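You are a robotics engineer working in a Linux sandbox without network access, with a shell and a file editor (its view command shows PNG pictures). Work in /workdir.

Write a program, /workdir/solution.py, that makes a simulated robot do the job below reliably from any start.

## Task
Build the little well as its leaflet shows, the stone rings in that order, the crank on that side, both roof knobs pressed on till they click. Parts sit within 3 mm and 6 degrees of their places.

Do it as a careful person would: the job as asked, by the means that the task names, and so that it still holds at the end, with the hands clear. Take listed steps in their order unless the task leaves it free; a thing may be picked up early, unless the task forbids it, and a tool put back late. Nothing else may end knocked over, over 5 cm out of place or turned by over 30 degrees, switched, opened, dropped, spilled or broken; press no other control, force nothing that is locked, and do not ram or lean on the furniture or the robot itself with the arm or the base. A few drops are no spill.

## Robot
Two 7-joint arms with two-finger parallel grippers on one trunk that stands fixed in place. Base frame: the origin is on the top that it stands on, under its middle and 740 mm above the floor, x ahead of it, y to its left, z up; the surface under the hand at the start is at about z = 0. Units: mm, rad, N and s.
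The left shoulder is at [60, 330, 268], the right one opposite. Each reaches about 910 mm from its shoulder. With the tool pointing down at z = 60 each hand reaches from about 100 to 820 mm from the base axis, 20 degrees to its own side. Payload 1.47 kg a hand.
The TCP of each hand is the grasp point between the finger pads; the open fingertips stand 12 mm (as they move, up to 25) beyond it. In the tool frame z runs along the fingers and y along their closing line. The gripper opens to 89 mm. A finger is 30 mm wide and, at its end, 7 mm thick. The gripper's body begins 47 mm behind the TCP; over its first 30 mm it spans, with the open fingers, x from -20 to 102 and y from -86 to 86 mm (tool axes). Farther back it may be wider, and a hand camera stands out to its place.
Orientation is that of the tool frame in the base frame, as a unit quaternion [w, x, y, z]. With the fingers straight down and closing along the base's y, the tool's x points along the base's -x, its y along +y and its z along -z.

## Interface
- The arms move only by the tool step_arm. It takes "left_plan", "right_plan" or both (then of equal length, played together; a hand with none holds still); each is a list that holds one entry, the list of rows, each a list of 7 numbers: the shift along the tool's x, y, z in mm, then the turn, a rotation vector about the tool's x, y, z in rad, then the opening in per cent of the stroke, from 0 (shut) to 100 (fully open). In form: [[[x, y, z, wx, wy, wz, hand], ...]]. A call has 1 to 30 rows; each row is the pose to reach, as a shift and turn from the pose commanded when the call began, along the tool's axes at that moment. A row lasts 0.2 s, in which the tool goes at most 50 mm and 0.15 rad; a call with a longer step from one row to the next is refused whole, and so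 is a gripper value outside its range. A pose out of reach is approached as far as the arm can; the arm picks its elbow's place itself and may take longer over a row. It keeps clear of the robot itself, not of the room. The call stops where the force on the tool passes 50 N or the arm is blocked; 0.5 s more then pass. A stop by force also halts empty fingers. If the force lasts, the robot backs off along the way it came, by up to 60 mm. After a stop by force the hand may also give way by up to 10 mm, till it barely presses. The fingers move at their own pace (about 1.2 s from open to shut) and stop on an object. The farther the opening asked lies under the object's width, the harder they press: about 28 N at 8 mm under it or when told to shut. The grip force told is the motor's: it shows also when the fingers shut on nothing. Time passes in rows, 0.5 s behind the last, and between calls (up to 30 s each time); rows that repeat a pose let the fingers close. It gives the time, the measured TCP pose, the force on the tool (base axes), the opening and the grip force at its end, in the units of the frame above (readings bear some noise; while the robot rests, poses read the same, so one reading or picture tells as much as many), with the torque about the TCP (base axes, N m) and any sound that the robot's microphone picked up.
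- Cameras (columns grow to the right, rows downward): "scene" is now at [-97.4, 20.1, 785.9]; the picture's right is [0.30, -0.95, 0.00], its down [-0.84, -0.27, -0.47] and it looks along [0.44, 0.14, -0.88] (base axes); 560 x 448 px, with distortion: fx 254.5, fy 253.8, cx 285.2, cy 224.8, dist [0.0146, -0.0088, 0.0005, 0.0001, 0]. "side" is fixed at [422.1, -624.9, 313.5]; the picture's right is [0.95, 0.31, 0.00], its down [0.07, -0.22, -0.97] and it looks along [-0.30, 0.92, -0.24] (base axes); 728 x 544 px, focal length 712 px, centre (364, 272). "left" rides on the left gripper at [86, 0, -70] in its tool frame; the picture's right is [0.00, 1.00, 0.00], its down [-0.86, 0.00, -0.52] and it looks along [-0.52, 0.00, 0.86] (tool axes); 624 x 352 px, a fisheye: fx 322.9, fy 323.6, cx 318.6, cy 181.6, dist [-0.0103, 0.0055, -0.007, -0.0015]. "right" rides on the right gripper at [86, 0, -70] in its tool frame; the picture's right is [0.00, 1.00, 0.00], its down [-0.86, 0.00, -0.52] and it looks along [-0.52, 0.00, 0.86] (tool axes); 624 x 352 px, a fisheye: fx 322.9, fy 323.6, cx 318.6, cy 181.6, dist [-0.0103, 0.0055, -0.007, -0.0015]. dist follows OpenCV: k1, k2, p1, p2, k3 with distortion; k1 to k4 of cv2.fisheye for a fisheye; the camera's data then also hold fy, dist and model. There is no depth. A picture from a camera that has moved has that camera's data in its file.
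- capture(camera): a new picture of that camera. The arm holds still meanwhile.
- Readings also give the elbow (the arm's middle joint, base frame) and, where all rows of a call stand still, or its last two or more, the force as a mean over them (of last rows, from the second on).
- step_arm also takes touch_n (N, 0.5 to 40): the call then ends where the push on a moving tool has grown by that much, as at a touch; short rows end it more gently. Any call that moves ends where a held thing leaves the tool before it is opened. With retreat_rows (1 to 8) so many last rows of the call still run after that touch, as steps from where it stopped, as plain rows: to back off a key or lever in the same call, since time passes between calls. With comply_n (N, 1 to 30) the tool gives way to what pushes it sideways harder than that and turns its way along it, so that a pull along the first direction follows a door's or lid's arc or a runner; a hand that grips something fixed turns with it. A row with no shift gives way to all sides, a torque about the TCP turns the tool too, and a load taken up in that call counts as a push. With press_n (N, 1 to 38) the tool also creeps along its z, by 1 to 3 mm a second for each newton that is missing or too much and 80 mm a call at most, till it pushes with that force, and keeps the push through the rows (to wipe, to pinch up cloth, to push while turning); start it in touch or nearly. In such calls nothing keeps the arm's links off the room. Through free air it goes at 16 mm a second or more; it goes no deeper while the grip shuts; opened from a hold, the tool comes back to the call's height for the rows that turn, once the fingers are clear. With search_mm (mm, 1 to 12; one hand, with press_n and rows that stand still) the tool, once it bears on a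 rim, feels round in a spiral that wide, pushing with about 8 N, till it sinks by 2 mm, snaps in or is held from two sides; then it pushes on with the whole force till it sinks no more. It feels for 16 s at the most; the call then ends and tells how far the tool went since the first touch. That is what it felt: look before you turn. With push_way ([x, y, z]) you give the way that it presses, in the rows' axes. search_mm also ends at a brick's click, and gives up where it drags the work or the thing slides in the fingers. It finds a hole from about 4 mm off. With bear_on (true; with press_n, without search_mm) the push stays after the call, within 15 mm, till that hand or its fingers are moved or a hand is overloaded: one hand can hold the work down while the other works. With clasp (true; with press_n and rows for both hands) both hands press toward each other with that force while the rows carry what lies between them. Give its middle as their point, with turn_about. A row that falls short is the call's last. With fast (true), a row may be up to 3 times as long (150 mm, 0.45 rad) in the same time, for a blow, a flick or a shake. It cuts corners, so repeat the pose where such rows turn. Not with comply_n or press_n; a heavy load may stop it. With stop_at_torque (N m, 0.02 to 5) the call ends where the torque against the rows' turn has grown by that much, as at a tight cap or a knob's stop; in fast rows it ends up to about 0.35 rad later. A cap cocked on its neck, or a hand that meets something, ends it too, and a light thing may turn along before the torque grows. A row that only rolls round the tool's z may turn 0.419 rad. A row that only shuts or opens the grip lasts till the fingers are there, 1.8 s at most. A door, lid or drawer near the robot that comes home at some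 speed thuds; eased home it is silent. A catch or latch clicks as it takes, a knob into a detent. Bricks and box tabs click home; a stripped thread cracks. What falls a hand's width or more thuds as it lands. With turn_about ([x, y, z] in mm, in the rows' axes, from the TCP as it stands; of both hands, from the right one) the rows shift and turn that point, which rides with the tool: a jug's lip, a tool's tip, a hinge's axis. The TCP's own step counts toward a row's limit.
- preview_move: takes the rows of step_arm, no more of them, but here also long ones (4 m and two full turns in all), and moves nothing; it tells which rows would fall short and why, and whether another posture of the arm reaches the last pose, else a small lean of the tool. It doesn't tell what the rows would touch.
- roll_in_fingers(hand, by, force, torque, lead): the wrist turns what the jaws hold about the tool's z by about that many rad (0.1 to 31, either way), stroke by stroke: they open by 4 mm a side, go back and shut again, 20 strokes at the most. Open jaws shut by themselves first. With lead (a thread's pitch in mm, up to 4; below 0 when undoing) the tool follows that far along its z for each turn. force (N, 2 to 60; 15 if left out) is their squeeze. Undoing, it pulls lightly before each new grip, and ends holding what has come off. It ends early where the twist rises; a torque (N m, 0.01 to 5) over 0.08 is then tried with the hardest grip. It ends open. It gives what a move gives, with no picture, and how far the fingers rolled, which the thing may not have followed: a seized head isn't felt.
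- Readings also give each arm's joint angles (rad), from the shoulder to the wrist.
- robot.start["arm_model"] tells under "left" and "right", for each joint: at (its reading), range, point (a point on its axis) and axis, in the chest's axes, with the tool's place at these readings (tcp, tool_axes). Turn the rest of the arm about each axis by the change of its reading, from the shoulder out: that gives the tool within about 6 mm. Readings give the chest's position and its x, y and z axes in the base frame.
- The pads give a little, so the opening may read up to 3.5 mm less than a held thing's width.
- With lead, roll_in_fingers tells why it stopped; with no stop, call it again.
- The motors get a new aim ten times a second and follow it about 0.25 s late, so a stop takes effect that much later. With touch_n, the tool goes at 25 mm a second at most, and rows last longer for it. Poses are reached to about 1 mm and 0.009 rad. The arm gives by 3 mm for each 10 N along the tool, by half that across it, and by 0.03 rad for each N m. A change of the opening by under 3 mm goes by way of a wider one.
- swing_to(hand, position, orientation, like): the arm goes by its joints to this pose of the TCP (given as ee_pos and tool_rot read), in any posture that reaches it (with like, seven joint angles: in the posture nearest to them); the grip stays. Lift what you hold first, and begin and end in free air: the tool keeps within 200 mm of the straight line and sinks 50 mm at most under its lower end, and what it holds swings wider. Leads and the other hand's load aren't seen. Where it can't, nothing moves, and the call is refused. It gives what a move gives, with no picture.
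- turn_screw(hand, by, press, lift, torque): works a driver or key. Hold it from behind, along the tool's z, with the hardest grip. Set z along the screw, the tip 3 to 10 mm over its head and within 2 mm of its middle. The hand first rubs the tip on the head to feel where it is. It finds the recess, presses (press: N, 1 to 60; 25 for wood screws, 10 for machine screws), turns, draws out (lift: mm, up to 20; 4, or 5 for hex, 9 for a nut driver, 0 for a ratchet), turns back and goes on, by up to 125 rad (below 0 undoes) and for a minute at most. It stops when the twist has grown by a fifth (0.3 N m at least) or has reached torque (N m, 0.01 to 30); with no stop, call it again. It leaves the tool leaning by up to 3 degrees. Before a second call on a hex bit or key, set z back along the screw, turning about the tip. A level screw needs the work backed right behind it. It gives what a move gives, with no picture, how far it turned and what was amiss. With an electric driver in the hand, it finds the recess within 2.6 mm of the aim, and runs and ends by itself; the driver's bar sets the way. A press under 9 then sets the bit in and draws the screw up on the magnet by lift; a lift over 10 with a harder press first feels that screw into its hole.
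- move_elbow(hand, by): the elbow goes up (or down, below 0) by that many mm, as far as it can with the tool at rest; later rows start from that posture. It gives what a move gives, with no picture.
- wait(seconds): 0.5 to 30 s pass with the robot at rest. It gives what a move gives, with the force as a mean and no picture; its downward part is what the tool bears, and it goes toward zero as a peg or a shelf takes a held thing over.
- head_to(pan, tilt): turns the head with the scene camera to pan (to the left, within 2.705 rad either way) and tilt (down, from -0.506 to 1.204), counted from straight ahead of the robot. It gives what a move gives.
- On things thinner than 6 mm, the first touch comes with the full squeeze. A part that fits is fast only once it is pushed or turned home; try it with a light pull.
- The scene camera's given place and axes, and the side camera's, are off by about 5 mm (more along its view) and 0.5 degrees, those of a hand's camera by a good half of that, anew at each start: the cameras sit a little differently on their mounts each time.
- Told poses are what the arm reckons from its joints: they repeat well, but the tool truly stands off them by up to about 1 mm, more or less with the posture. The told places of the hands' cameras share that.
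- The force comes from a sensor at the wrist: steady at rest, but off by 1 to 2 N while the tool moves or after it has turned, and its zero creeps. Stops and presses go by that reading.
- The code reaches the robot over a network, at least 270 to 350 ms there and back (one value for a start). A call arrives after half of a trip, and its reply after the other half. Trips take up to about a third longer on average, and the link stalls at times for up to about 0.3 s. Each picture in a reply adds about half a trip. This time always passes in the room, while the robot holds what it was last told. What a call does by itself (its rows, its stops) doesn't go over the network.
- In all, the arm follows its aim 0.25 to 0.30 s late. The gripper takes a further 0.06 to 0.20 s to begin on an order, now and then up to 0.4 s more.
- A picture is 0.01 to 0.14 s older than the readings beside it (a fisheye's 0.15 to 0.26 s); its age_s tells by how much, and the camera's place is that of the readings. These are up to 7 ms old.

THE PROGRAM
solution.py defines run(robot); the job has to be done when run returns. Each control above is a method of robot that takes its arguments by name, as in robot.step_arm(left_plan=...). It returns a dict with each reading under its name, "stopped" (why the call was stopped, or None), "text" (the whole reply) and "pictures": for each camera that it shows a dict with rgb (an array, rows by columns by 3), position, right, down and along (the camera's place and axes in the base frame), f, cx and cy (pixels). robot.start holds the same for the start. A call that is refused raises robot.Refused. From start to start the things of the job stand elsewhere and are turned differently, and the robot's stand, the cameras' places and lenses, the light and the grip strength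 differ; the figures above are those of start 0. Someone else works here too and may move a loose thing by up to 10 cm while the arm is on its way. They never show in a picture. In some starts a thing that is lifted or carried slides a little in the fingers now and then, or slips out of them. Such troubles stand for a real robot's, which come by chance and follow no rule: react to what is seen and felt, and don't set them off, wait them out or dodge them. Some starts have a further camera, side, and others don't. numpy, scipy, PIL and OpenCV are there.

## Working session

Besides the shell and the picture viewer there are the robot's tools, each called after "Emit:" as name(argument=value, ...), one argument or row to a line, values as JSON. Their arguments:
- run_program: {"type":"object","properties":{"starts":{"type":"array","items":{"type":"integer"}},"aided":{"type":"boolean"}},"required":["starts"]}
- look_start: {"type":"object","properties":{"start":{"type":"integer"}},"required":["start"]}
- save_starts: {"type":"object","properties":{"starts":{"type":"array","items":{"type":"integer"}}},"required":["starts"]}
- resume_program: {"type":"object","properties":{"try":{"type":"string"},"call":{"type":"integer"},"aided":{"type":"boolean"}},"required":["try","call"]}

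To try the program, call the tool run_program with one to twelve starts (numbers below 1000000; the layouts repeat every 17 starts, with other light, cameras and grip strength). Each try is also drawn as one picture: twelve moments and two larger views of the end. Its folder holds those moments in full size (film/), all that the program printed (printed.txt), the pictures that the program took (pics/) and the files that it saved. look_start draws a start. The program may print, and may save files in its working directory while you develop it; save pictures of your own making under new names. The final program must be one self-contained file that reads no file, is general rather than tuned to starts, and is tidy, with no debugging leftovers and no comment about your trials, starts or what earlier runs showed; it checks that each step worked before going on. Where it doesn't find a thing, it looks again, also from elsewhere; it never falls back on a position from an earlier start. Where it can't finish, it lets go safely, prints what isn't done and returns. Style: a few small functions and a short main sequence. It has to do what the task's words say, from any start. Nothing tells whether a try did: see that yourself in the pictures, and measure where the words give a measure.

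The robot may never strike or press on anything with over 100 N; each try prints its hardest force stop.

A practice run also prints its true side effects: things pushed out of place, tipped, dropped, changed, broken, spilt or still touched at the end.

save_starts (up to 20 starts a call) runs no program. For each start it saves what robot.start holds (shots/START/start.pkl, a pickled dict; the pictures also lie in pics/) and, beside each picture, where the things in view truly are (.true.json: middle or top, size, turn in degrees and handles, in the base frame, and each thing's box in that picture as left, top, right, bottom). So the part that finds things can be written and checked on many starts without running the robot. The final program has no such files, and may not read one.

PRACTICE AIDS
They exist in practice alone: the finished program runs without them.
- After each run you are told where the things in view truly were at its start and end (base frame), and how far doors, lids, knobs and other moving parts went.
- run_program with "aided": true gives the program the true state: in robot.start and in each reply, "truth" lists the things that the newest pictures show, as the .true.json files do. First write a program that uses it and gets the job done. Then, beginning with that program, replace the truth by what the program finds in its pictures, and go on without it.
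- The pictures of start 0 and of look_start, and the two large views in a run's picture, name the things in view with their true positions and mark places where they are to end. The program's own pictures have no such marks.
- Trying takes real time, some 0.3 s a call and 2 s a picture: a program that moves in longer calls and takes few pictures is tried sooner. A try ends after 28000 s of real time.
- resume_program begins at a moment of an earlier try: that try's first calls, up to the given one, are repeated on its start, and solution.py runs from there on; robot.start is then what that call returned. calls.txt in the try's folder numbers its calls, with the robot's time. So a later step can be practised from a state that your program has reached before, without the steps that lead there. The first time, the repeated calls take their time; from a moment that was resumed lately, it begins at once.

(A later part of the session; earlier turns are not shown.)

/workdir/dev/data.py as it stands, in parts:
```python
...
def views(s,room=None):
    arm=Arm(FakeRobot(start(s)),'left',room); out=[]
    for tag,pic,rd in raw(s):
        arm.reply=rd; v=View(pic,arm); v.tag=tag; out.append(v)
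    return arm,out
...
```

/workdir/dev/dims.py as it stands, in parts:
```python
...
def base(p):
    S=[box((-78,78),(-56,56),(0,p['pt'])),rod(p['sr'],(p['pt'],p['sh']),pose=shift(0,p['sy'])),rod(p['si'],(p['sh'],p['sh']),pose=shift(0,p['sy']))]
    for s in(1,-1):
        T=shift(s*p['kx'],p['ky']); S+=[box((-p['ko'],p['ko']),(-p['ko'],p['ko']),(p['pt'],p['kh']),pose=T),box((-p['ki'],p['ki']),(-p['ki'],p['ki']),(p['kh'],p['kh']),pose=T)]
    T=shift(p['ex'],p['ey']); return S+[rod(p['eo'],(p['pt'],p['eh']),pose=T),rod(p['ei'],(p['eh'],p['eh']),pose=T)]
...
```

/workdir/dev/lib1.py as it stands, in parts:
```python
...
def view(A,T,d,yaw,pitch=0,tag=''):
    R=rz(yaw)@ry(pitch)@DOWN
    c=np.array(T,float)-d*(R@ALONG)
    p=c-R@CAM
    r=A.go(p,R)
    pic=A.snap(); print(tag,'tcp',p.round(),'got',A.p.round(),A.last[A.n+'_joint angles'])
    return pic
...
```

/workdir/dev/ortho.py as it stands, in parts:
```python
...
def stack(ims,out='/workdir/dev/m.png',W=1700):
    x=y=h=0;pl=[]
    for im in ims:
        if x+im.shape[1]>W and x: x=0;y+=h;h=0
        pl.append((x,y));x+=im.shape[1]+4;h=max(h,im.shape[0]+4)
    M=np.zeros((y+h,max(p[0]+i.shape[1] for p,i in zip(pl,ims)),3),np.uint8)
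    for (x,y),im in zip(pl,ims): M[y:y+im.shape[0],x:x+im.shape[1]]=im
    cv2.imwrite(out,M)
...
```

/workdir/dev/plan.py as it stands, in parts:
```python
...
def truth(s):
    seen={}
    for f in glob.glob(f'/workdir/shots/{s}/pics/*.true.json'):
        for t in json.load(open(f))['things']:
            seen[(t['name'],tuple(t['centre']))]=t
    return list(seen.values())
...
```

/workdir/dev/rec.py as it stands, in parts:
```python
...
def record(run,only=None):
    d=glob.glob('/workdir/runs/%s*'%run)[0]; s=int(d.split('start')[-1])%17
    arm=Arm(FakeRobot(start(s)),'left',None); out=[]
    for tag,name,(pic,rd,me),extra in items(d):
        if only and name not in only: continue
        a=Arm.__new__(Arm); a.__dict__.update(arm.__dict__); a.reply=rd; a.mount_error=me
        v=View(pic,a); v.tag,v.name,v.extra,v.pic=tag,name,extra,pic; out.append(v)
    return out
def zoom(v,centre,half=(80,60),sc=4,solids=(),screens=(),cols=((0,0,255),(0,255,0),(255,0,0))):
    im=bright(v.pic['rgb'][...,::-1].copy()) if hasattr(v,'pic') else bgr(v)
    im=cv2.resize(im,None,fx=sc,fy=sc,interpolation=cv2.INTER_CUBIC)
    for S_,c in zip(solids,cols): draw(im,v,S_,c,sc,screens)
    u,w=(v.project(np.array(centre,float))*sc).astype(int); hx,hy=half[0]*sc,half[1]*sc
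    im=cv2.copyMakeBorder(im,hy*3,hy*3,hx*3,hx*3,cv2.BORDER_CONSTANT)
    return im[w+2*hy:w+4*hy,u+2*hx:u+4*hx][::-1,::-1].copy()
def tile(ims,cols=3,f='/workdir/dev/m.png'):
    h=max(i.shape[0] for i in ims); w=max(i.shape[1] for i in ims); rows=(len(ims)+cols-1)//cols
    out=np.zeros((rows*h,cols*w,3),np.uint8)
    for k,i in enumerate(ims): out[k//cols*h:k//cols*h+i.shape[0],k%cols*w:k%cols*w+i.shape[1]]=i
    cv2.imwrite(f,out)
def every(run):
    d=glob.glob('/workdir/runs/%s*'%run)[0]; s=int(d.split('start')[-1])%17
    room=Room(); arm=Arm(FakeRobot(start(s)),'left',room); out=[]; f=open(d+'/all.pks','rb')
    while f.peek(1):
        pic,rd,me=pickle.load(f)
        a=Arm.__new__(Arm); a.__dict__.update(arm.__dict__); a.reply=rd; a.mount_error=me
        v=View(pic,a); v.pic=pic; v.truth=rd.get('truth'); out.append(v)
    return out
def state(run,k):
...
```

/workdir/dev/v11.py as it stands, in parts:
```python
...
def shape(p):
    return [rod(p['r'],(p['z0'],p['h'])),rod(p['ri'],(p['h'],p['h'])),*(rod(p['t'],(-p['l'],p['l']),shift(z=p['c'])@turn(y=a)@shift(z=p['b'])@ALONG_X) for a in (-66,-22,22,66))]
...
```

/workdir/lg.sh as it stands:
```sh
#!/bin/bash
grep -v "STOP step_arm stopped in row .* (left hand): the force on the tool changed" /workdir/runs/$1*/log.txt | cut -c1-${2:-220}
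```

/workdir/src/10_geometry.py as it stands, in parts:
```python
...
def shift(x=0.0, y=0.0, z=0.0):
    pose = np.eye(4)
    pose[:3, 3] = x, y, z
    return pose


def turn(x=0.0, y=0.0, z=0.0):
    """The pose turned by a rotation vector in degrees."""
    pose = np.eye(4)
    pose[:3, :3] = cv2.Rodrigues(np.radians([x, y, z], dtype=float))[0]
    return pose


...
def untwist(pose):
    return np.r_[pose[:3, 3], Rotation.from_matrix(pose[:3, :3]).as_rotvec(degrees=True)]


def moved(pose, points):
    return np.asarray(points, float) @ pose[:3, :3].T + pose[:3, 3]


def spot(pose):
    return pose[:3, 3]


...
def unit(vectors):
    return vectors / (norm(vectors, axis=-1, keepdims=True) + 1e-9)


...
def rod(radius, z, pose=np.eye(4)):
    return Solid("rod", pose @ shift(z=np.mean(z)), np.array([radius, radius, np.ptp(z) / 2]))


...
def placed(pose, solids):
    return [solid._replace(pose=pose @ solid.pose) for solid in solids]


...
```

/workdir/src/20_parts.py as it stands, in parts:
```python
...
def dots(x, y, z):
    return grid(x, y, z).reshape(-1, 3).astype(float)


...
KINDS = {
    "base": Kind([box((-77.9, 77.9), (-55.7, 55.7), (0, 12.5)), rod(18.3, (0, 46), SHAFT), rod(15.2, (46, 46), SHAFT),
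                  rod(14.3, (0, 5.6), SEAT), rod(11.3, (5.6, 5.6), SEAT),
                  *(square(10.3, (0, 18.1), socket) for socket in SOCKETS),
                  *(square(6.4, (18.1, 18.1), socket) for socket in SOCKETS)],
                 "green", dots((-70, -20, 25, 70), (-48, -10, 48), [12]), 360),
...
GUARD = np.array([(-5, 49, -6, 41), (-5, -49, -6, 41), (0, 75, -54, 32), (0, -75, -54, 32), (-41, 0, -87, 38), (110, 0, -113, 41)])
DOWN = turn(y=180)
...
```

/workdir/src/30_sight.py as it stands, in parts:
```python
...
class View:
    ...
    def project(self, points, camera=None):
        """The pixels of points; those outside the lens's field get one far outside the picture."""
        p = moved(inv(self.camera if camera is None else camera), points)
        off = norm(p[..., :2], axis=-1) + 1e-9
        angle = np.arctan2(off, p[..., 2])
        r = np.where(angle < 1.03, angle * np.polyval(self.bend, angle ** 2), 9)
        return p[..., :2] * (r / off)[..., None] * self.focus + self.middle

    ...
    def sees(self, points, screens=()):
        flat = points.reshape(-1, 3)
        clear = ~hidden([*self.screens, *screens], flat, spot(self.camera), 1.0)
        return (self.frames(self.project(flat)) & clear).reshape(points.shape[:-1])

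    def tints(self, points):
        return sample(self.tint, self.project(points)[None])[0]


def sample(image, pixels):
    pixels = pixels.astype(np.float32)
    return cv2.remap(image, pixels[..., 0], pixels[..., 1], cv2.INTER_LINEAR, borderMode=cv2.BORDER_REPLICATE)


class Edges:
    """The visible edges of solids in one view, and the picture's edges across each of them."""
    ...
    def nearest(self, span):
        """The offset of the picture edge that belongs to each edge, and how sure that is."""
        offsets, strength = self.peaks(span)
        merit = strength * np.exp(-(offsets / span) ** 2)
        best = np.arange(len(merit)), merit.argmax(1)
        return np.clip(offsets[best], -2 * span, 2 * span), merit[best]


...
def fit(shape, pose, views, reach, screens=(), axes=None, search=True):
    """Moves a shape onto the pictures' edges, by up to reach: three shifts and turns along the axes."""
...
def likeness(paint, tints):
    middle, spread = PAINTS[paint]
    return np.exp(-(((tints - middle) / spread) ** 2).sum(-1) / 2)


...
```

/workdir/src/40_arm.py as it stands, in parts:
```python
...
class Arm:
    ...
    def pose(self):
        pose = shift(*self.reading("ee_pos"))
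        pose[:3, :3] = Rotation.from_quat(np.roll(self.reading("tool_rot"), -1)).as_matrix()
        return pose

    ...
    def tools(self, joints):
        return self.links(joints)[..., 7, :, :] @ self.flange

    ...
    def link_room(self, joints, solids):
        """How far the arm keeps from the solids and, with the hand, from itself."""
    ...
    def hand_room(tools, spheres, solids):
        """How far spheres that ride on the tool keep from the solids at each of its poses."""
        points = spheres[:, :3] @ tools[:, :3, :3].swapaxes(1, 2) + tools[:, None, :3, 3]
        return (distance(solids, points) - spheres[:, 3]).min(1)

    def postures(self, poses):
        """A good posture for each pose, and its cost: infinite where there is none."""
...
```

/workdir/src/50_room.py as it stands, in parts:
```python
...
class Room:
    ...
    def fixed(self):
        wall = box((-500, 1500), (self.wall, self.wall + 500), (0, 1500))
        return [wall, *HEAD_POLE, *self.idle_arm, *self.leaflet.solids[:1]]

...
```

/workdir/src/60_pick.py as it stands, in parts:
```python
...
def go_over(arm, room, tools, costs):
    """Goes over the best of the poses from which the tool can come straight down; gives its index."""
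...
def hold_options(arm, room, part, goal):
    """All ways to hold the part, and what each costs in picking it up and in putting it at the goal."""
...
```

View /workdir/dev/m.png

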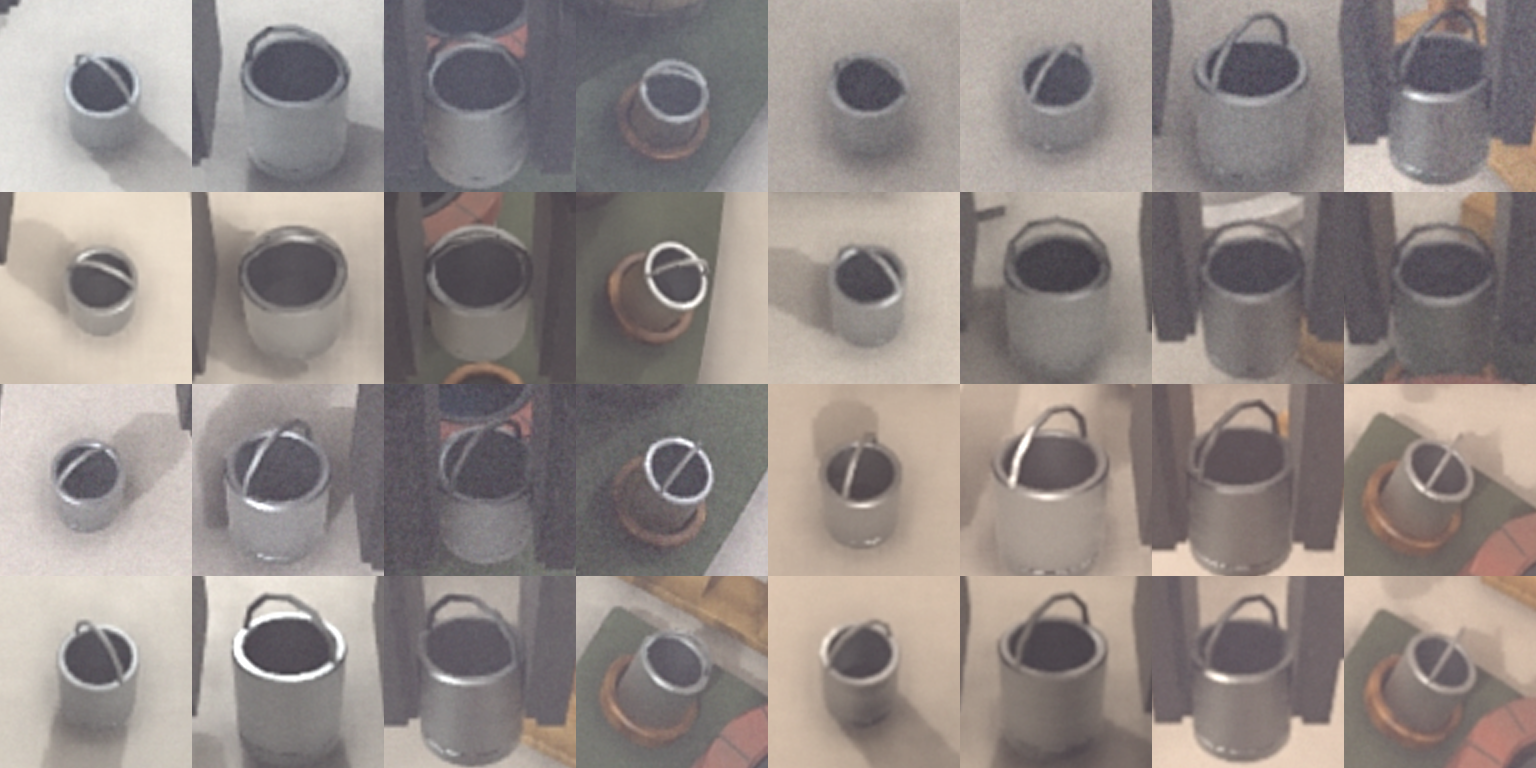

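```bash
cd /workdir/dev; cat > w7.py <<'P'
from rec import *
K=KINDS['pail']; BODY=K.shape[:2]
def tr(v,name):
    T=v.arm.reply['truth'] or []; T=T['things'] if isinstance(T,dict) else T
    return [t for t in T if name in t['name']]
YAWS=np.arange(0,180,2)
def curve(view,pose,screens=(),R=9.25,z0=22.5,wide=1.4):
    t=np.radians(np.linspace(-72,72,37)); a=np.radians(YAWS)[:,None]
    arc=np.stack([R*np.sin(t)*np.cos(a),R*np.sin(t)*np.sin(a),z0+R*np.cos(t)+0*a],-1)
    pts=moved(pose,arc); px=view.project(pts); eye=spot(view.camera)
    across=unit(np.gradient(px,axis=1))@[[0,1],[-1,0]]; scale=view.focus[0]/norm(eye-spot(pose))
    best=0
    for off in (-0.4,0,0.4):
        mid,l,r=(sample(view.tint[...,0],px+(off+k*wide)*scale*across) for k in (0,1,-1))
        line=np.maximum(np.maximum(np.minimum(mid-l,mid-r),np.minimum(l-mid,r-mid)),0)
        best=np.maximum(best,line)
    line=best/(best+0.1)
    p=moved(inv(pose),eye); hit=arc+(p-arc)*((22.2-arc[...,2])/(p[2]-arc[...,2]))[...,None]
    rim=np.clip(abs(norm(hit[...,:2],axis=-1)-9.1)/1.0-1,0,1)*view.sees(pts,screens)
    return ((line-BASELINE)*rim).mean(1)
BASELINE=0.2
if __name__=='__main__':
  data=[]
  for s in (34,35,37,38,40,41,42,44,45,48,49):
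    for v in record('022_start%d'%s,['pail']):
        t=tr(v,'pail')
        if not t: continue
        t=t[0]; P=shift(*np.array(t['centre'])-(0,0,16.5))@turn(z=t['yaw'])
        f=fit(BODY,P,[v],(3,3,0,0,0,0)); data.append((s,v,f.pose))
        out=[]
        for BASELINE in (0.1,0.2,0.3):
            c=curve(v,f.pose); k=c.argmax(); far=abs((YAWS-YAWS[k]+90)%180-90)>20
            out.append('err %4d  %.2f vs %.2f'%((YAWS[k]+90)%180-90,c[k],c[far].max()))
        eye=moved(inv(P),spot(v.camera))
        print(s,'%-8s'%v.tag,'az %4d el %2d'%((np.degrees(np.arctan2(eye[1],eye[0]))+90)%180-90,np.degrees(np.arcsin(eye[2]/norm(eye)))),' | '.join(out))
P
python3 w7.py
```

```text
34 hover    az   35 el 58 err   -2  0.39 vs 0.12 | err   -2  0.31 vs 0.08 | err   -2  0.23 vs 0.03
34 between  az   42 el 44 err   -2  0.53 vs 0.34 | err   -2  0.44 vs 0.25 | err   -2  0.36 vs 0.16
34 gripped  az   44 el 44 err   -2  0.50 vs 0.29 | err   -2  0.42 vs 0.21 | err   -2  0.33 vs 0.13
34 measure  az   44 el 44 err    2  0.54 vs 0.31 | err    2  0.45 vs 0.23 | err    2  0.36 vs 0.16
34 check    az    9 el 51 err   -2  0.38 vs 0.19 | err   -2  0.29 vs 0.11 | err   -2  0.20 vs 0.04
34 check    az   89 el 47 err   22  0.23 vs 0.17 | err   22  0.18 vs 0.09 | err   22  0.13 vs 0.04
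35 hover    az  -45 el 62 err    0  0.35 vs 0.22 | err    0  0.28 vs 0.17 | err    0  0.22 vs 0.11
35 between  az  -72 el 50 err  -16  0.38 vs 0.34 | err   -6  0.32 vs 0.15 | err   -6  0.27 vs 0.09
35 gripped  az  -73 el 50 err   -4  0.39 vs 0.22 | err   -4  0.34 vs 0.15 | err   -4  0.28 vs 0.09
35 measure  az  -74 el 50 err   32  0.18 vs 0.12 | err   32  0.13 vs 0.07 | err   32  0.07 vs 0.02
35 check    az   82 el 62 err  -22  0.10 vs 0.10 | err  -22  0.04 vs 0.04 | err   -6  -0.01 vs -0.02
35 check    az  -27 el 50 err    0  0.48 vs 0.20 | err    0  0.39 vs 0.12 | err    0  0.31 vs 0.04
37 hover    az   61 el 57 err  -72  0.12 vs 0.01 | err  -72  0.04 vs -0.01 | err  -30  -0.03 vs -0.03
37 between  az   44 el 43 err    4  0.59 vs 0.31 | err    4  0.50 vs 0.22 | err    4  0.41 vs 0.13
37 gripped  az   46 el 43 err    4  0.61 vs 0.36 | err    4  0.52 vs 0.29 | err    4  0.43 vs 0.22
37 measure  az   44 el 43 err    4  0.59 vs 0.31 | err    4  0.50 vs 0.23 | err    4  0.41 vs 0.15
37 check    az   21 el 53 err   -2  0.34 vs 0.28 | err   -2  0.26 vs 0.20 | err   -2  0.17 vs 0.13
37 check    az   89 el 46 err   10  0.27 vs 0.11 | err   10  0.20 vs 0.04 | err   10  0.14 vs -0.03
38 hover    az  -67 el 59 err  -82  0.02 vs 0.02 | err   48  -0.04 vs -0.06 | err   22  -0.08 vs -0.09
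38 hover    az   40 el 59 err    0  0.43 vs 0.20 | err    0  0.36 vs 0.15 | err   -2  0.28 vs 0.10
38 between  az   42 el 45 err   -4  0.42 vs 0.20 | err   -4  0.33 vs 0.11 | err   -4  0.24 vs 0.02
38 gripped  az   46 el 45 err    6  0.63 vs 0.42 | err    6  0.54 vs 0.35 | err    6  0.45 vs 0.28
38 measure  az   45 el 45 err   -2  0.42 vs 0.26 | err   -2  0.33 vs 0.18 | err   -2  0.24 vs 0.10
38 check    az    0 el 48 err   -2  0.20 vs 0.08 | err   -2  0.11 vs 0.03 | err   -2  0.02 vs -0.02
38 check    az  -88 el 48 err   16  0.18 vs 0.09 | err   16  0.13 vs 0.03 | err   16  0.07 vs -0.03
40 hover    az  -67 el 71 err    0  0.36 vs 0.19 | err    0  0.30 vs 0.12 | err    0  0.23 vs 0.06
40 between  az  -89 el 63 err   -2  0.10 vs 0.04 | err   -2  0.06 vs -0.01 | err   -2  0.02 vs -0.06
40 gripped  az   88 el 63 err   -2  0.08 vs 0.04 | err   -2  0.04 vs -0.01 | err   -2  -0.00 vs -0.05
40 measure  az   87 el 63 err   72  0.06 vs 0.03 | err   72  -0.03 vs -0.03 | err  -20  -0.09 vs -0.11
40 check    az   30 el 57 err   -4  0.29 vs 0.22 | err   -4  0.21 vs 0.16 | err   -4  0.13 vs 0.10
40 check    az  -61 el 66 err   84  0.00 vs 0.00 | err   20  0.00 vs 0.00 | err   20  0.00 vs 0.00
41 hover    az  -54 el 58 err   -2  0.33 vs 0.14 | err   -2  0.27 vs 0.10 | err   -2  0.20 vs 0.06
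41 between  az  -85 el 45 err  -10  0.49 vs 0.46 | err  -12  0.41 vs 0.38 | err  -12  0.34 vs 0.29
41 gripped  az  -85 el 45 err   -2  0.54 vs 0.47 | err   -4  0.45 vs 0.39 | err   -4  0.37 vs 0.32
41 measure  az  -85 el 45 err    4  0.53 vs 0.46 | err    4  0.45 vs 0.39 | err    4  0.36 vs 0.31
41 down     az  -84 el 46 err    0  0.28 vs 0.15 | err   -6  0.20 vs 0.11 | err   -6  0.12 vs 0.04
41 measure  az  -84 el 46 err    4  0.50 vs 0.40 | err    4  0.42 vs 0.33 | err    4  0.34 vs 0.26
41 check    az  -86 el 56 err  -54  0.20 vs 0.11 | err  -50  0.11 vs 0.02 | err  -50  0.03 vs 0.01
41 check    az  -43 el 48 err    2  0.37 vs 0.11 | err    2  0.28 vs 0.06 | err    2  0.20 vs 0.01
42 hover    az   55 el 66 err    0  0.33 vs 0.19 | err    0  0.27 vs 0.13 | err    0  0.20 vs 0.07
42 between  az   39 el 56 err    0  0.51 vs 0.22 | err    0  0.43 vs 0.16 | err    0  0.35 vs 0.10
42 gripped  az   43 el 56 err    4  0.49 vs 0.19 | err    4  0.41 vs 0.14 | err    4  0.32 vs 0.10
42 measure  az   44 el 56 err   -2  0.45 vs 0.15 | err   -2  0.36 vs 0.11 | err   -2  0.28 vs 0.08
42 check    az    4 el 58 err    2  0.50 vs 0.11 | err    2  0.41 vs 0.07 | err    2  0.33 vs 0.02
42 check    az   72 el 62 err   -4  0.18 vs 0.11 | err   -4  0.13 vs 0.07 | err   -4  0.08 vs 0.02
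44 hover    az   23 el 57 err    0  0.39 vs 0.05 | err    0  0.31 vs 0.02 | err    0  0.22 vs -0.01
44 between  az   40 el 43 err    4  0.66 vs 0.37 | err    4  0.57 vs 0.30 | err    4  0.48 vs 0.22
44 gripped  az   43 el 43 err    4  0.64 vs 0.41 | err    4  0.55 vs 0.33 | err    4  0.46 vs 0.26
44 measure  az   43 el 44 err    2  0.61 vs 0.39 | err    2  0.52 vs 0.31 | err    2  0.43 vs 0.23
44 check    az   -1 el 47 err   -4  0.35 vs 0.05 | err   -4  0.26 vs -0.00 | err   -4  0.17 vs -0.06
44 check    az   88 el 47 err   12  0.29 vs 0.13 | err   12  0.23 vs 0.07 | err   12  0.17 vs 0.01
45 hover    az  -35 el 59 err   -2  0.50 vs 0.17 | err   -2  0.42 vs 0.11 | err   -2  0.33 vs 0.06
45 between  az  -56 el 45 err    6  0.54 vs 0.49 | err    6  0.47 vs 0.40 | err    6  0.40 vs 0.32
45 gripped  az  -57 el 45 err    8  0.55 vs 0.50 | err    6  0.48 vs 0.41 | err    6  0.41 vs 0.32
45 measure  az  -58 el 45 err   -8  0.51 vs 0.39 | err   -8  0.42 vs 0.32 | err   -8  0.34 vs 0.26
45 check    az   78 el 47 err   40  0.15 vs 0.10 | err   40  0.06 vs 0.04 | err   -6  -0.01 vs -0.03
45 check    az  -12 el 47 err    2  0.51 vs 0.17 | err    2  0.42 vs 0.09 | err    2  0.33 vs -0.00
48 hover    az  -42 el 57 err   -2  0.46 vs 0.23 | err    2  0.38 vs 0.18 | err    2  0.30 vs 0.14
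48 between  az  -63 el 44 err   10  0.38 vs 0.38 | err   10  0.30 vs 0.29 | err    4  0.23 vs 0.20
48 gripped  az  -44 el 44 err   -2  0.56 vs 0.34 | err   -2  0.47 vs 0.27 | err   -2  0.38 vs 0.20
48 measure  az  -46 el 44 err    0  0.53 vs 0.35 | err    0  0.44 vs 0.25 | err    0  0.35 vs 0.19
48 check    az  -80 el 51 err   42  0.17 vs 0.09 | err   40  0.09 vs 0.05 | err   -8  0.03 vs 0.03
48 check    az   -3 el 48 err    0  0.53 vs 0.07 | err    0  0.44 vs -0.02 | err    0  0.35 vs -0.06
49 hover    az   55 el 58 err    4  0.23 vs 0.09 | err    4  0.15 vs 0.06 | err    2  0.08 vs 0.01
49 between  az   42 el 44 err   -2  0.61 vs 0.38 | err   -2  0.52 vs 0.29 | err   -2  0.43 vs 0.19
49 gripped  az   43 el 44 err   -2  0.61 vs 0.40 | err   -2  0.52 vs 0.31 | err   -2  0.43 vs 0.22
49 measure  az   42 el 44 err    0  0.61 vs 0.37 | err    0  0.52 vs 0.30 | err    0  0.43 vs 0.22
49 check    az    0 el 46 err   -2  0.32 vs 0.05 | err   -2  0.23 vs -0.04 | err   -2  0.14 vs -0.12
49 check    az   88 el 47 err   16  0.26 vs 0.13 | err   16  0.20 vs 0.07 | err   16  0.14 vs 0.01
```

```bash
cd /workdir/dev; cat > w8.py <<'P'
from w7 import *
ims=[]
for s in (35,38,41,49):
    for v in record('022_start%d'%s,['post']):
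        if v.tag in('hover','between','measure','check'):
            P={'hover':lambda:v.extra[1],'between':lambda:v.extra[0],'measure':lambda:v.tool@v.extra[0],'check':lambda:v.extra[0]}[v.tag]()
            if v.tag=='hover' and abs(spot(P)[2])<1: continue
            im=zoom(v,moved(P,(0,0,82)),(48,48),2); cv2.putText(im,'%d %s'%(s,v.tag),(2,14),0,0.5,(0,0,255)); ims.append(im)
tile(ims[:40],8)
P
python3 w8.py
```

```text
(no output)
```

View /workdir/dev/m.png

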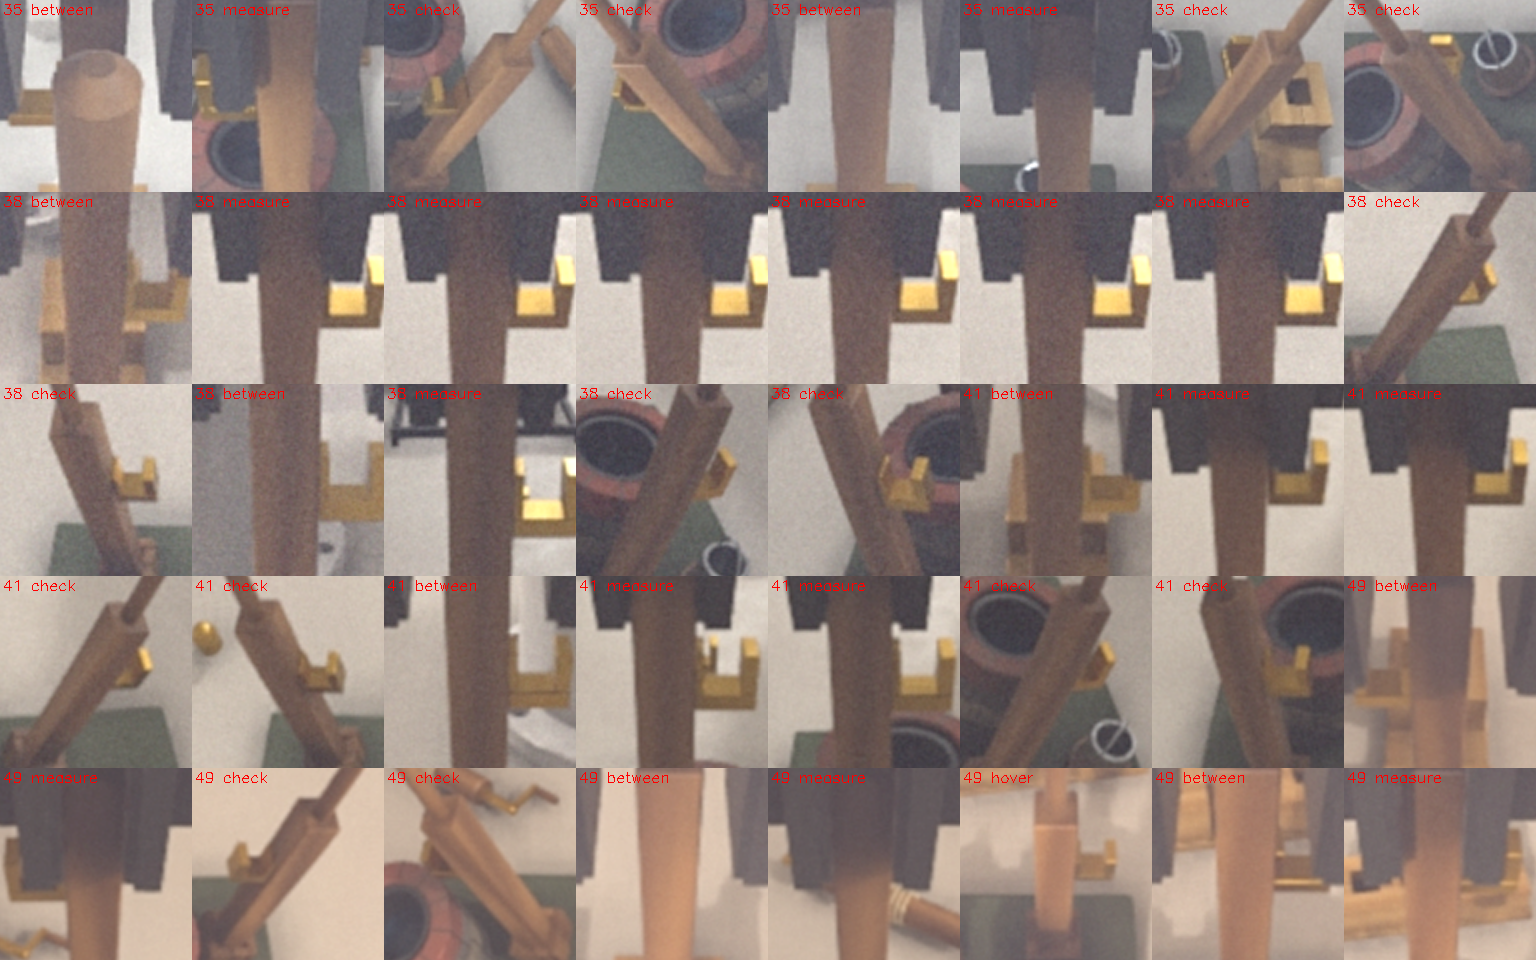

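```bash
cd /workdir/dev; cat > w9.py <<'P'
from w7 import *
K=KINDS['post']; BODY=K.shape[:2]; MARK=K.shape[2:]
PRO=np.vstack([dots((-2.5,0,2.5),(-10,-13.5),[77]),dots((-2.5,2.5),[-17],(78,82,85.5))])
def evidence(P,v,screens=()):
    out=[]
    for yaw in (0,90,180,270):
        Q=P@turn(z=yaw); body=placed(Q,BODY)
        e=Edges(placed(Q,MARK),v,body+list(screens))
        scale=v.focus[0]/norm(spot(v.camera)-moved(Q,(0,0,80)))
        if len(e.points)>5:
            m=e.nearest(1.5)[1]; ed=(m.mean()-0.25)*e.share
        else: ed=0
        pts=moved(Q,PRO); ok=v.sees(pts,body+list(screens)); t=v.tints(pts)
        pa=((likeness('brass',t)-0.2)*ok).mean()
        out.append((ed,pa))
    return np.array(out)
if __name__=='__main__':
  for s in (34,35,37,38,40,41,42,44,45,48,49):
    last=None
    for v in record('022_start%d'%s,['post']):
        if v.tag in('gripped','down') or v.tag==last=='measure': continue
        last=v.tag
        ts=tr(v,'well post')
        if not ts: continue
        Ps=[shift(*t['centre'])@turn(z=t['yaw'])@shift(0,6,-78.5) for t in ts if t['tilt']<5]
        if not Ps: continue
        P=min(Ps,key=lambda P:norm((spot(P)-spot(v.tool))[:2]))
        f=fit(BODY,P,[v],(2,2,0,1,1,2)); E=evidence(f.pose,v); tot=E.sum(1)
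        print(s,'%-8s'%v.tag,'edge',E[:,0],'paint',E[:,1],'lead %.2f'%(tot[0]-tot[1:].max()),'<<<'*int(tot[0]-tot[1:].max()<0.1))
P
python3 w9.py > o1.txt; awk '{print $2, $(NF-($NF=="<<<"))}' o1.txt | sort -k1,1 -k2,2n | awk '{a[$1]=a[$1]" "$2} END{for(k in a) print k,a[k]}'; grep "<<<" o1.txt | head -40
```

```text
check  0.11 0.12 0.17 0.19 0.19 0.19 0.23 0.23 0.26 0.26 0.27 0.27 0.28 0.28 0.30 0.31 0.31 0.31 0.34 0.34 0.35 0.37 0.41 0.41 0.42 0.43 0.46 0.47 0.48 0.54 0.56 0.60 0.60 0.61 0.62 0.62 0.67 0.72 0.72 0.77 0.79 0.80
between  -0.03 0.04 0.04 0.04 0.05 0.06 0.07 0.08 0.09 0.10 0.10 0.10 0.12 0.14 0.17 0.30 0.31 0.39 0.49 0.64 0.66 0.72 0.79
hover  0.00 0.00 0.00 0.00 0.00 0.00 0.00 0.00 0.00 0.00 0.00 0.00 0.00 0.05 0.15 0.20 0.21 0.26 0.28 0.28 0.31 0.37 0.39 0.43 0.44 0.53 0.55 0.56 0.56 0.57 0.62 0.63 0.64 0.71 0.71 0.78 0.79 0.80 0.84
measure  0.02 0.02 0.02 0.03 0.03 0.03 0.04 0.04 0.04 0.04 0.05 0.06 0.06 0.20 0.39 0.42 0.55 0.57 0.60 0.61 0.71 0.88
34 between  edge [ 0.06  0.   -0.04 -0.13] paint [-0.08  0.   -0.03 -0.19] lead -0.03 <<<
34 measure  edge [ 0.02  0.   -0.01 -0.16] paint [ 0.    0.    0.   -0.18] lead 0.02 <<<
34 hover    edge [0. 0. 0. 0.] paint [0. 0. 0. 0.] lead 0.00 <<<
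34 hover    edge [0. 0. 0. 0.] paint [0. 0. 0. 0.] lead 0.00 <<<
34 hover    edge [0. 0. 0. 0.] paint [0. 0. 0. 0.] lead 0.00 <<<
34 hover    edge [0. 0. 0. 0.] paint [0. 0. 0. 0.] lead 0.00 <<<
34 hover    edge [0. 0. 0. 0.] paint [0. 0. 0. 0.] lead 0.00 <<<
34 hover    edge [0. 0. 0. 0.] paint [0. 0. 0. 0.] lead 0.00 <<<
34 hover    edge [0. 0. 0. 0.] paint [0. 0. 0. 0.] lead 0.00 <<<
34 hover    edge [0. 0. 0. 0.] paint [0. 0. 0. 0.] lead 0.00 <<<
34 hover    edge [0. 0. 0. 0.] paint [0. 0. 0. 0.] lead 0.00 <<<
34 hover    edge [0. 0. 0. 0.] paint [0. 0. 0. 0.] lead 0.00 <<<
34 hover    edge [ 0.    0.   -0.06 -0.14] paint [ 0.    0.   -0.01 -0.2 ] lead 0.00 <<<
34 hover    edge [0. 0. 0. 0.] paint [0. 0. 0. 0.] lead 0.00 <<<
34 hover    edge [0. 0. 0. 0.] paint [0. 0. 0. 0.] lead 0.00 <<<
35 between  edge [ 0.04 -0.18 -0.05  0.  ] paint [ 0.05 -0.1  -0.09  0.  ] lead 0.09 <<<
35 measure  edge [ 0.01 -0.14  0.02  0.  ] paint [0.03 0.13 0.   0.  ] lead 0.02 <<<
35 measure  edge [ 0.   -0.03 -0.13 -0.05] paint [ 0.    0.   -0.16 -0.03] lead 0.03 <<<
37 between  edge [ 0.07  0.   -0.   -0.09] paint [ 0.02  0.    0.   -0.16] lead 0.08 <<<
37 measure  edge [ 0.04  0.   -0.02 -0.17] paint [ 0.01  0.    0.   -0.13] lead 0.06 <<<
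40 measure  edge [ 0.04  0.   -0.02 -0.16] paint [ 0.    0.    0.   -0.16] lead 0.04 <<<
42 between  edge [-0.01  0.   -0.04 -0.13] paint [ 0.07  0.    0.03 -0.18] lead 0.06 <<<
42 measure  edge [ 0.02  0.   -0.04 -0.15] paint [ 0.02  0.    0.   -0.15] lead 0.04 <<<
42 between  edge [ 0.07  0.   -0.05 -0.15] paint [ 0.    0.   -0.05 -0.16] lead 0.07 <<<
42 measure  edge [-0.02  0.   -0.01 -0.16] paint [ 0.08  0.    0.   -0.15] lead 0.06 <<<
44 between  edge [ 0.06  0.   -0.04 -0.14] paint [-0.02  0.   -0.06 -0.18] lead 0.04 <<<
44 measure  edge [ 0.04  0.   -0.02 -0.14] paint [ 0.    0.    0.   -0.16] lead 0.04 <<<
45 between  edge [ 0.08  0.   -0.02 -0.13] paint [-0.03  0.   -0.04 -0.18] lead 0.05 <<<
45 measure  edge [ 0.03  0.   -0.02 -0.16] paint [-0.01  0.    0.   -0.17] lead 0.02 <<<
48 measure  edge [ 0.02  0.   -0.02 -0.16] paint [ 0.    0.    0.   -0.15] lead 0.03 <<<
49 between  edge [ 0.08 -0.06 -0.02  0.  ] paint [-0.04 -0.13 -0.06  0.  ] lead 0.04 <<<
49 measure  edge [ 0.03 -0.11 -0.04  0.  ] paint [ 0.01 -0.1  -0.03  0.  ] lead 0.04 <<<
49 hover    edge [ 0.   -0.08 -0.1  -0.14] paint [ 0.   -0.2   0.05 -0.2 ] lead 0.05 <<<
49 between  edge [ 0.   -0.05 -0.15 -0.06] paint [ 0.   -0.05  0.06 -0.1 ] lead 0.10 <<<
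49 measure  edge [ 0.   -0.02 -0.1  -0.02] paint [ 0.   -0.03 -0.06 -0.03] lead 0.05 <<<
49 between  edge [ 0.04  0.   -0.02 -0.16] paint [-0.    0.   -0.05 -0.08] lead 0.04 <<<
49 measure  edge [ 0.03  0.   -0.02 -0.14] paint [ 0.    0.   -0.   -0.05] lead 0.03 <<<
```

```bash
cd /workdir/dev; cat > w10.py <<'P'
from w7 import *
K=KINDS['pail']; BODY=K.shape[:2]; MARK=K.shape[2:]
for s in (34,35,37,38,40,41,42,44,45,48,49):
    for v in record('022_start%d'%s,['pail']):
        t=tr(v,'pail')
        if not t or v.tag in('gripped','down'): continue
        t=t[0]; P=shift(*np.array(t['centre'])-(0,0,16.5))@turn(z=t['yaw'])
        P=fit(BODY,P,[v],(3,3,0,0,0,0)).pose
        eye=moved(inv(P),spot(v.camera)); az=(np.degrees(np.arctan2(eye[1],eye[0]))+90)%180-90
        if abs(az)>57: continue
        c=[]
        for y in YAWS:
            e=Edges(placed(P@turn(z=y),MARK),v,placed(P,BODY)); c.append((e.nearest(1.5)[1].mean()-0.25)*e.share)
        c=np.array(c); k=c.argmax(); far=abs((YAWS-YAWS[k]+90)%180-90)>20
        print(s,'%-8s'%v.tag,'az %4d'%az,'err %4d  %.2f vs %.2f'%((YAWS[k]+90)%180-90,c[k],c[far].max()))
P
python3 w10.py | paste - - 
```

```text
34 hover    az   35 err    2  0.05 vs 0.03	34 between  az   41 err    2  0.12 vs -0.06
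34 measure  az   44 err    4  0.03 vs -0.02	34 check    az    9 err    0  0.08 vs 0.07
35 hover    az  -47 err    0  0.12 vs 0.07	35 check    az  -27 err   -2  0.21 vs 0.12
37 between  az   44 err    2  0.20 vs -0.01	37 measure  az   44 err    2  0.10 vs -0.00
37 check    az   22 err    0  0.13 vs 0.12	38 hover    az   40 err    2  0.11 vs 0.03
38 between  az   41 err   -2  0.08 vs -0.04	38 measure  az   45 err    2  0.09 vs -0.02
38 check    az    0 err    0  0.05 vs 0.03	40 check    az   31 err  -58  0.22 vs 0.12
41 hover    az  -55 err   -2  0.12 vs 0.05	41 check    az  -43 err   -2  0.09 vs -0.01
42 hover    az   56 err    0  0.12 vs 0.07	42 between  az   40 err    2  0.15 vs 0.11
42 measure  az   43 err    0  0.06 vs 0.06	42 check    az    4 err  -86  0.21 vs 0.13
44 hover    az   23 err  -66  0.14 vs 0.14	44 between  az   40 err    2  0.23 vs 0.01
44 measure  az   44 err    2  0.14 vs 0.01	44 check    az    0 err   -2  0.13 vs 0.04
45 hover    az  -36 err   58  0.13 vs 0.12	45 check    az  -12 err    0  0.22 vs 0.04
48 hover    az  -42 err    0  0.14 vs 0.13	48 measure  az  -45 err   -4  0.09 vs 0.01
48 check    az   -2 err    0  0.24 vs 0.03	49 hover    az   55 err  -34  0.11 vs 0.08
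49 between  az   42 err    2  0.18 vs -0.01	49 measure  az   42 err    2  0.13 vs -0.01
49 check    az    0 err    0  0.11 vs 0.01	
```

```bash
cd /workdir/dev
../lg.sh 022_start39 250 | tail -22; ../lg.sh 022_start37 200 | tail -14; cat > w11.py <<'P'
from w7 import *
import json
for s in range(17):
    b=np.array(BASE[s]); T=truth(s)
    print(s,[(t['name'],(np.array(t['centre'][:2])-b).round()) for t in T if t['name'] in('burner cap','burner crown','gas ring','pan support') and norm(np.array(t['centre'][:2])-b)<520], 'kit max %.0f'%max(norm(np.array(t['centre'][:2])-b) for t in T if 'ring' in t['name'] and 'stone' in t['name'] or 'knob' in t['name'] or 'pail' in t['name']))
V=every('022_start37'); print([(t['name'],t['centre'],t['yaw']) for t in tr(V[-1],'') if t['name'] in('tie beam','post block')])
P
python3 w11.py
```

```text
find pail 0 0.30 [291.42  55.24   0.     0.     0.   105.66]
rings [-0.    0.02  0.    0.14] [-0.11 -0.03 -0.1  -1.  ]
crank [0.19 0.01]
wall 536 base [286.52 199.    -0.     0.16   0.14 -89.71] 7
== STEP 0 grey ring clock 101.20 cpu 58.49 call 25
look grey ring 0.55 [ 0.45 -0.03  0.  ] other 0.55 0.45
between 0.55 1.00 [-0.05  0.26 -0.  ] hold [  -0.   -0. -120.]
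shut 53.90
    truth-mine in tool [-1.7   0.55 -0.03] yaw  tilt 0
hold firm 0.53 [-0.55  0.19 -1.19] slid 0.54 [-1.11  0.8  -1.76] 
base 0.61 0.47 [ 0.14 -0.14  0.58 -0.05]
insert [0. 0.] short -0.41 of 46 foot [-0.17  0.22]
base 0.64 1.50 [ 0.16 -0.15 -0.13  0.1 ]
check 0.60 1.20 [ 0.11  0.15 -0.52  0.75  0.77  0.  ]
== STEP 1 cream ring clock 145.40 cpu 66.21 call 49
TROUBLE the robot refused a move: it found no way there; nothing moved 153.20 [224.1 299.8 264.9]
TROUBLE the robot refused a move: it found no way there; nothing moved 156.70 [224.1 299.6 270. ]
TROUBLE the robot refused a move: it found no way there; nothing moved 161.80 [223.9 299.7 276.2]
TROUBLE the robot refused a move: it found no way there; nothing moved 166.90 [224.2 299.  282.1]
TROUBLE the robot refused a move: it found no way there; nothing moved 171.90 [224.1 299.  288.5]
FAILED gave up on the cream ring
END 175.90 75.15
  post 0.61 0.54 [51.65 13.49]
  post 0.57 1.45 [-52.7   13.84]
check 0.47 1.29 [-2.6  -3.35  0.04 -0.44 -0.82  0.11]
== STEP 8 beam clock 425.10 cpu 88.12 call 227
look beam 0.58 [0.22 0.11 0.11] other 0.58 0.32
between 0.04 0.69 [ 0.2  -0.41  0.36] hold [ 0.02 32.   -0.09]
TROUBLE the beam isn't between the fingers 437.50 [186.7 397.2  31.2]
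look beam 0.00 [-1.68 -4.85 -2.44] other 0.61 56.04
TROUBLE found no clear way 448.60 [187.  397.7  97. ]
TROUBLE found no clear way 453.30 [186.5 397.6 102.8]
TROUBLE found no clear way 456.80 [186.6 397.7 109.2]
TROUBLE found no clear way 460.30 [186.1 397.5 115.2]
FAILED gave up on the beam
END 462.80 91.92
0 [('burner cap', array([ 170., -385.])), ('burner crown', array([ 170., -475.]))] kit max 261
1 [('burner crown', array([ 170., -475.])), ('pan support', array([  15., -425.]))] kit max 295
2 [('burner cap', array([ 170., -385.])), ('pan support', array([  15., -425.]))] kit max 296
3 [('burner cap', array([ 170., -385.])), ('pan support', array([  15., -425.]))] kit max 370
4 [('burner cap', array([ 170., -385.])), ('burner crown', array([ 170., -475.]))] kit max 360
5 [('burner cap', array([ 170., -385.]))] kit max 323
6 [('burner cap', array([ 170., -385.])), ('pan support', array([  15., -425.]))] kit max 323
7 [('burner cap', array([ 170., -385.])), ('burner crown', array([ 170., -475.]))] kit max 287
8 [('burner cap', array([ 170., -385.]))] kit max 324
9 [('burner cap', array([ 170., -385.]))] kit max 303
10 [('burner cap', array([ 170., -385.])), ('pan support', array([  15., -425.])), ('burner crown', array([ 170., -475.]))] kit max 266
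11 [('burner cap', array([ 170., -385.])), ('pan support', array([  15., -425.]))] kit max 276
12 [('burner cap', array([ 170., -385.]))] kit max 284
13 [('burner cap', array([ 170., -385.])), ('burner crown', array([ 170., -475.])), ('pan support', array([  15., -425.]))] kit max 341
14 [('burner cap', array([ 170., -385.])), ('burner crown', array([ 170., -475.]))] kit max 282
15 [('burner cap', array([ 170., -385.])), ('burner crown', array([ 170., -475.]))] kit max 263
16 [('burner cap', array([ 170., -385.]))] kit max 364
[('tie beam', [219.0, 366.0, 5.0], 8.0), ('post block', [229.0, 323.0, 12.0], 83.0)]
```

```bash
cd /workdir/dev; cat > w12.py <<'P'
from rec import *
S.log=lambda *a:None; S.DEV=lambda *a:None
arm,room,steps=state('022_start39',1)
V=every('022_start39'); arm.reply=V[-1].arm.reply
print(arm.joints, spot(arm.pose))
part=[p for p in room.parts if p.name=='cream ring'][0]; print(untwist(part.pose), norm(spot(part.pose)[:2]-(60,330)))
arm.grip=53.4+14
holds,costs=hold_options(arm,room,part,room.base.pose@steps[0][1].pose); print(np.sort(costs)[:8])
def swing(route):
    prev=arm.joints
    for j in route:
        T=arm.tools(j); print('goal',j,spot(T),untwist(inv(DOWN)@T)[3:])
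        js=np.linspace(prev,j,15); prev=j
        print(' room',arm.link_room(js,room.fixed()).round()); print(' guard',arm.hand_room(arm.tools(js),GUARD,[rod(50,(0,300),shift(*arm.foot))]).round()); print(' z',arm.tools(js)[:,2,3].round())
arm.swing=swing
k=go_over(arm,room,part.pose@holds,costs); T=part.pose@holds[k]; print('grasp guard',arm.hand_room(T[None],GUARD,[rod(50,(0,300),shift(*arm.foot))]), arm.postures([T]))
P
python3 w12.py; grep -n "refus\|no way" ../runs/022_start39/calls.txt | head -3; sed -n '/^import/,$p' t_probe.py | head -60
```

```text
[ 0.31 -0.14  0.07  2.66  0.05  0.62 -1.23] [384.3 199.4  86.3]
[161.01 347.48   0.     0.     0.     0.  ] 102.50718321428246
[64.6  inf  inf  inf  inf  inf  inf  inf]
goal [-0.05 -0.66 -0.07  2.51  0.19  1.8   0.42] [224.07 299.25 264.64] [ 41.56 -11.14 144.94]
 room [94. 90. 86. 82. 79. 77. 76. 75. 75. 75. 76. 77. 75. 74. 56.]
 guard [199. 197. 196. 193. 187. 182. 176. 167. 155. 144. 132. 112.  91.  69.  48.]
 z [ 86.  96. 107. 118. 130. 142. 154. 167. 180. 194. 208. 222. 236. 250. 265.]
goal [-0.33 -0.61 -0.04  2.99  0.07  1.31  0.13] [164.07 349.25  94.64] [ 41.56 -11.14 144.94]
 room [56. 56. 55. 54. 53. 51. 48. 45. 42. 39. 35. 31. 26. 22. 16.]
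 guard [48. 48. 47. 46. 45. 43. 40. 37. 34. 31. 27. 23. 18. 14.  8.]
 z [265. 252. 238. 226. 213. 200. 187. 175. 163. 151. 139. 128. 116. 105.  95.]
grasp guard [8.49] (array([[-0.31, -0.3 , -0.05,  3.04,  0.09,  0.95,  0.1 ]]), array([30.09]))
import pickle
def log(*a): pass
def run(robot):
    room = Room(); arm = Arm(robot, "left", room); room.wall = 900
    park(Arm(robot, "right", room), room)
    dice = np.random.default_rng(1); out = []
    for yaw0 in (120, 180, 240):
      arm.travel([shift(330, 250, 330) @ turn(z=yaw0) @ DOWN])
      for k in range(150):
        pole = k % 3 == 2
        phi = dice.uniform(10, 80) if pole else dice.uniform(-85, 30)
        frame = shift(*((0, 0, 0) if pole else arm.foot)) @ turn(z=phi)
        z = dice.choice([12, 25, 60, 100, 140]); lean = dice.choice([0, 8, 16, 24, 32]); yaw = yaw0 + dice.uniform(-100, 100)
        R = turn(z=yaw) @ turn(y=lean * (1 if np.cos(np.radians(yaw - phi)) > 0 else -1)) @ DOWN
        a = shift(*moved(frame, (290, 0, z))) @ R; b = shift(*moved(frame, (50, 0, z))) @ R
        grip = float(dice.choice([17, 33, 76]))
        rows = [[*s[:3].tolist(), *np.radians(s[3:]).tolist(), grip] for s in (untwist(inv(arm.aim) @ p) for p in (a, b))]
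        try: r = robot.preview_move(left_plan=[rows])
        except robot.Refused as e: r = {'text': 'REFUSED ' + str(e)}
        out.append((pole, a, b, grip, {x: y for x, y in r.items() if x != 'pictures'}))
        if k < 4: print(r.keys(), r['text'][:400])
    pickle.dump(out, open('probe.pkl', 'wb'))
```

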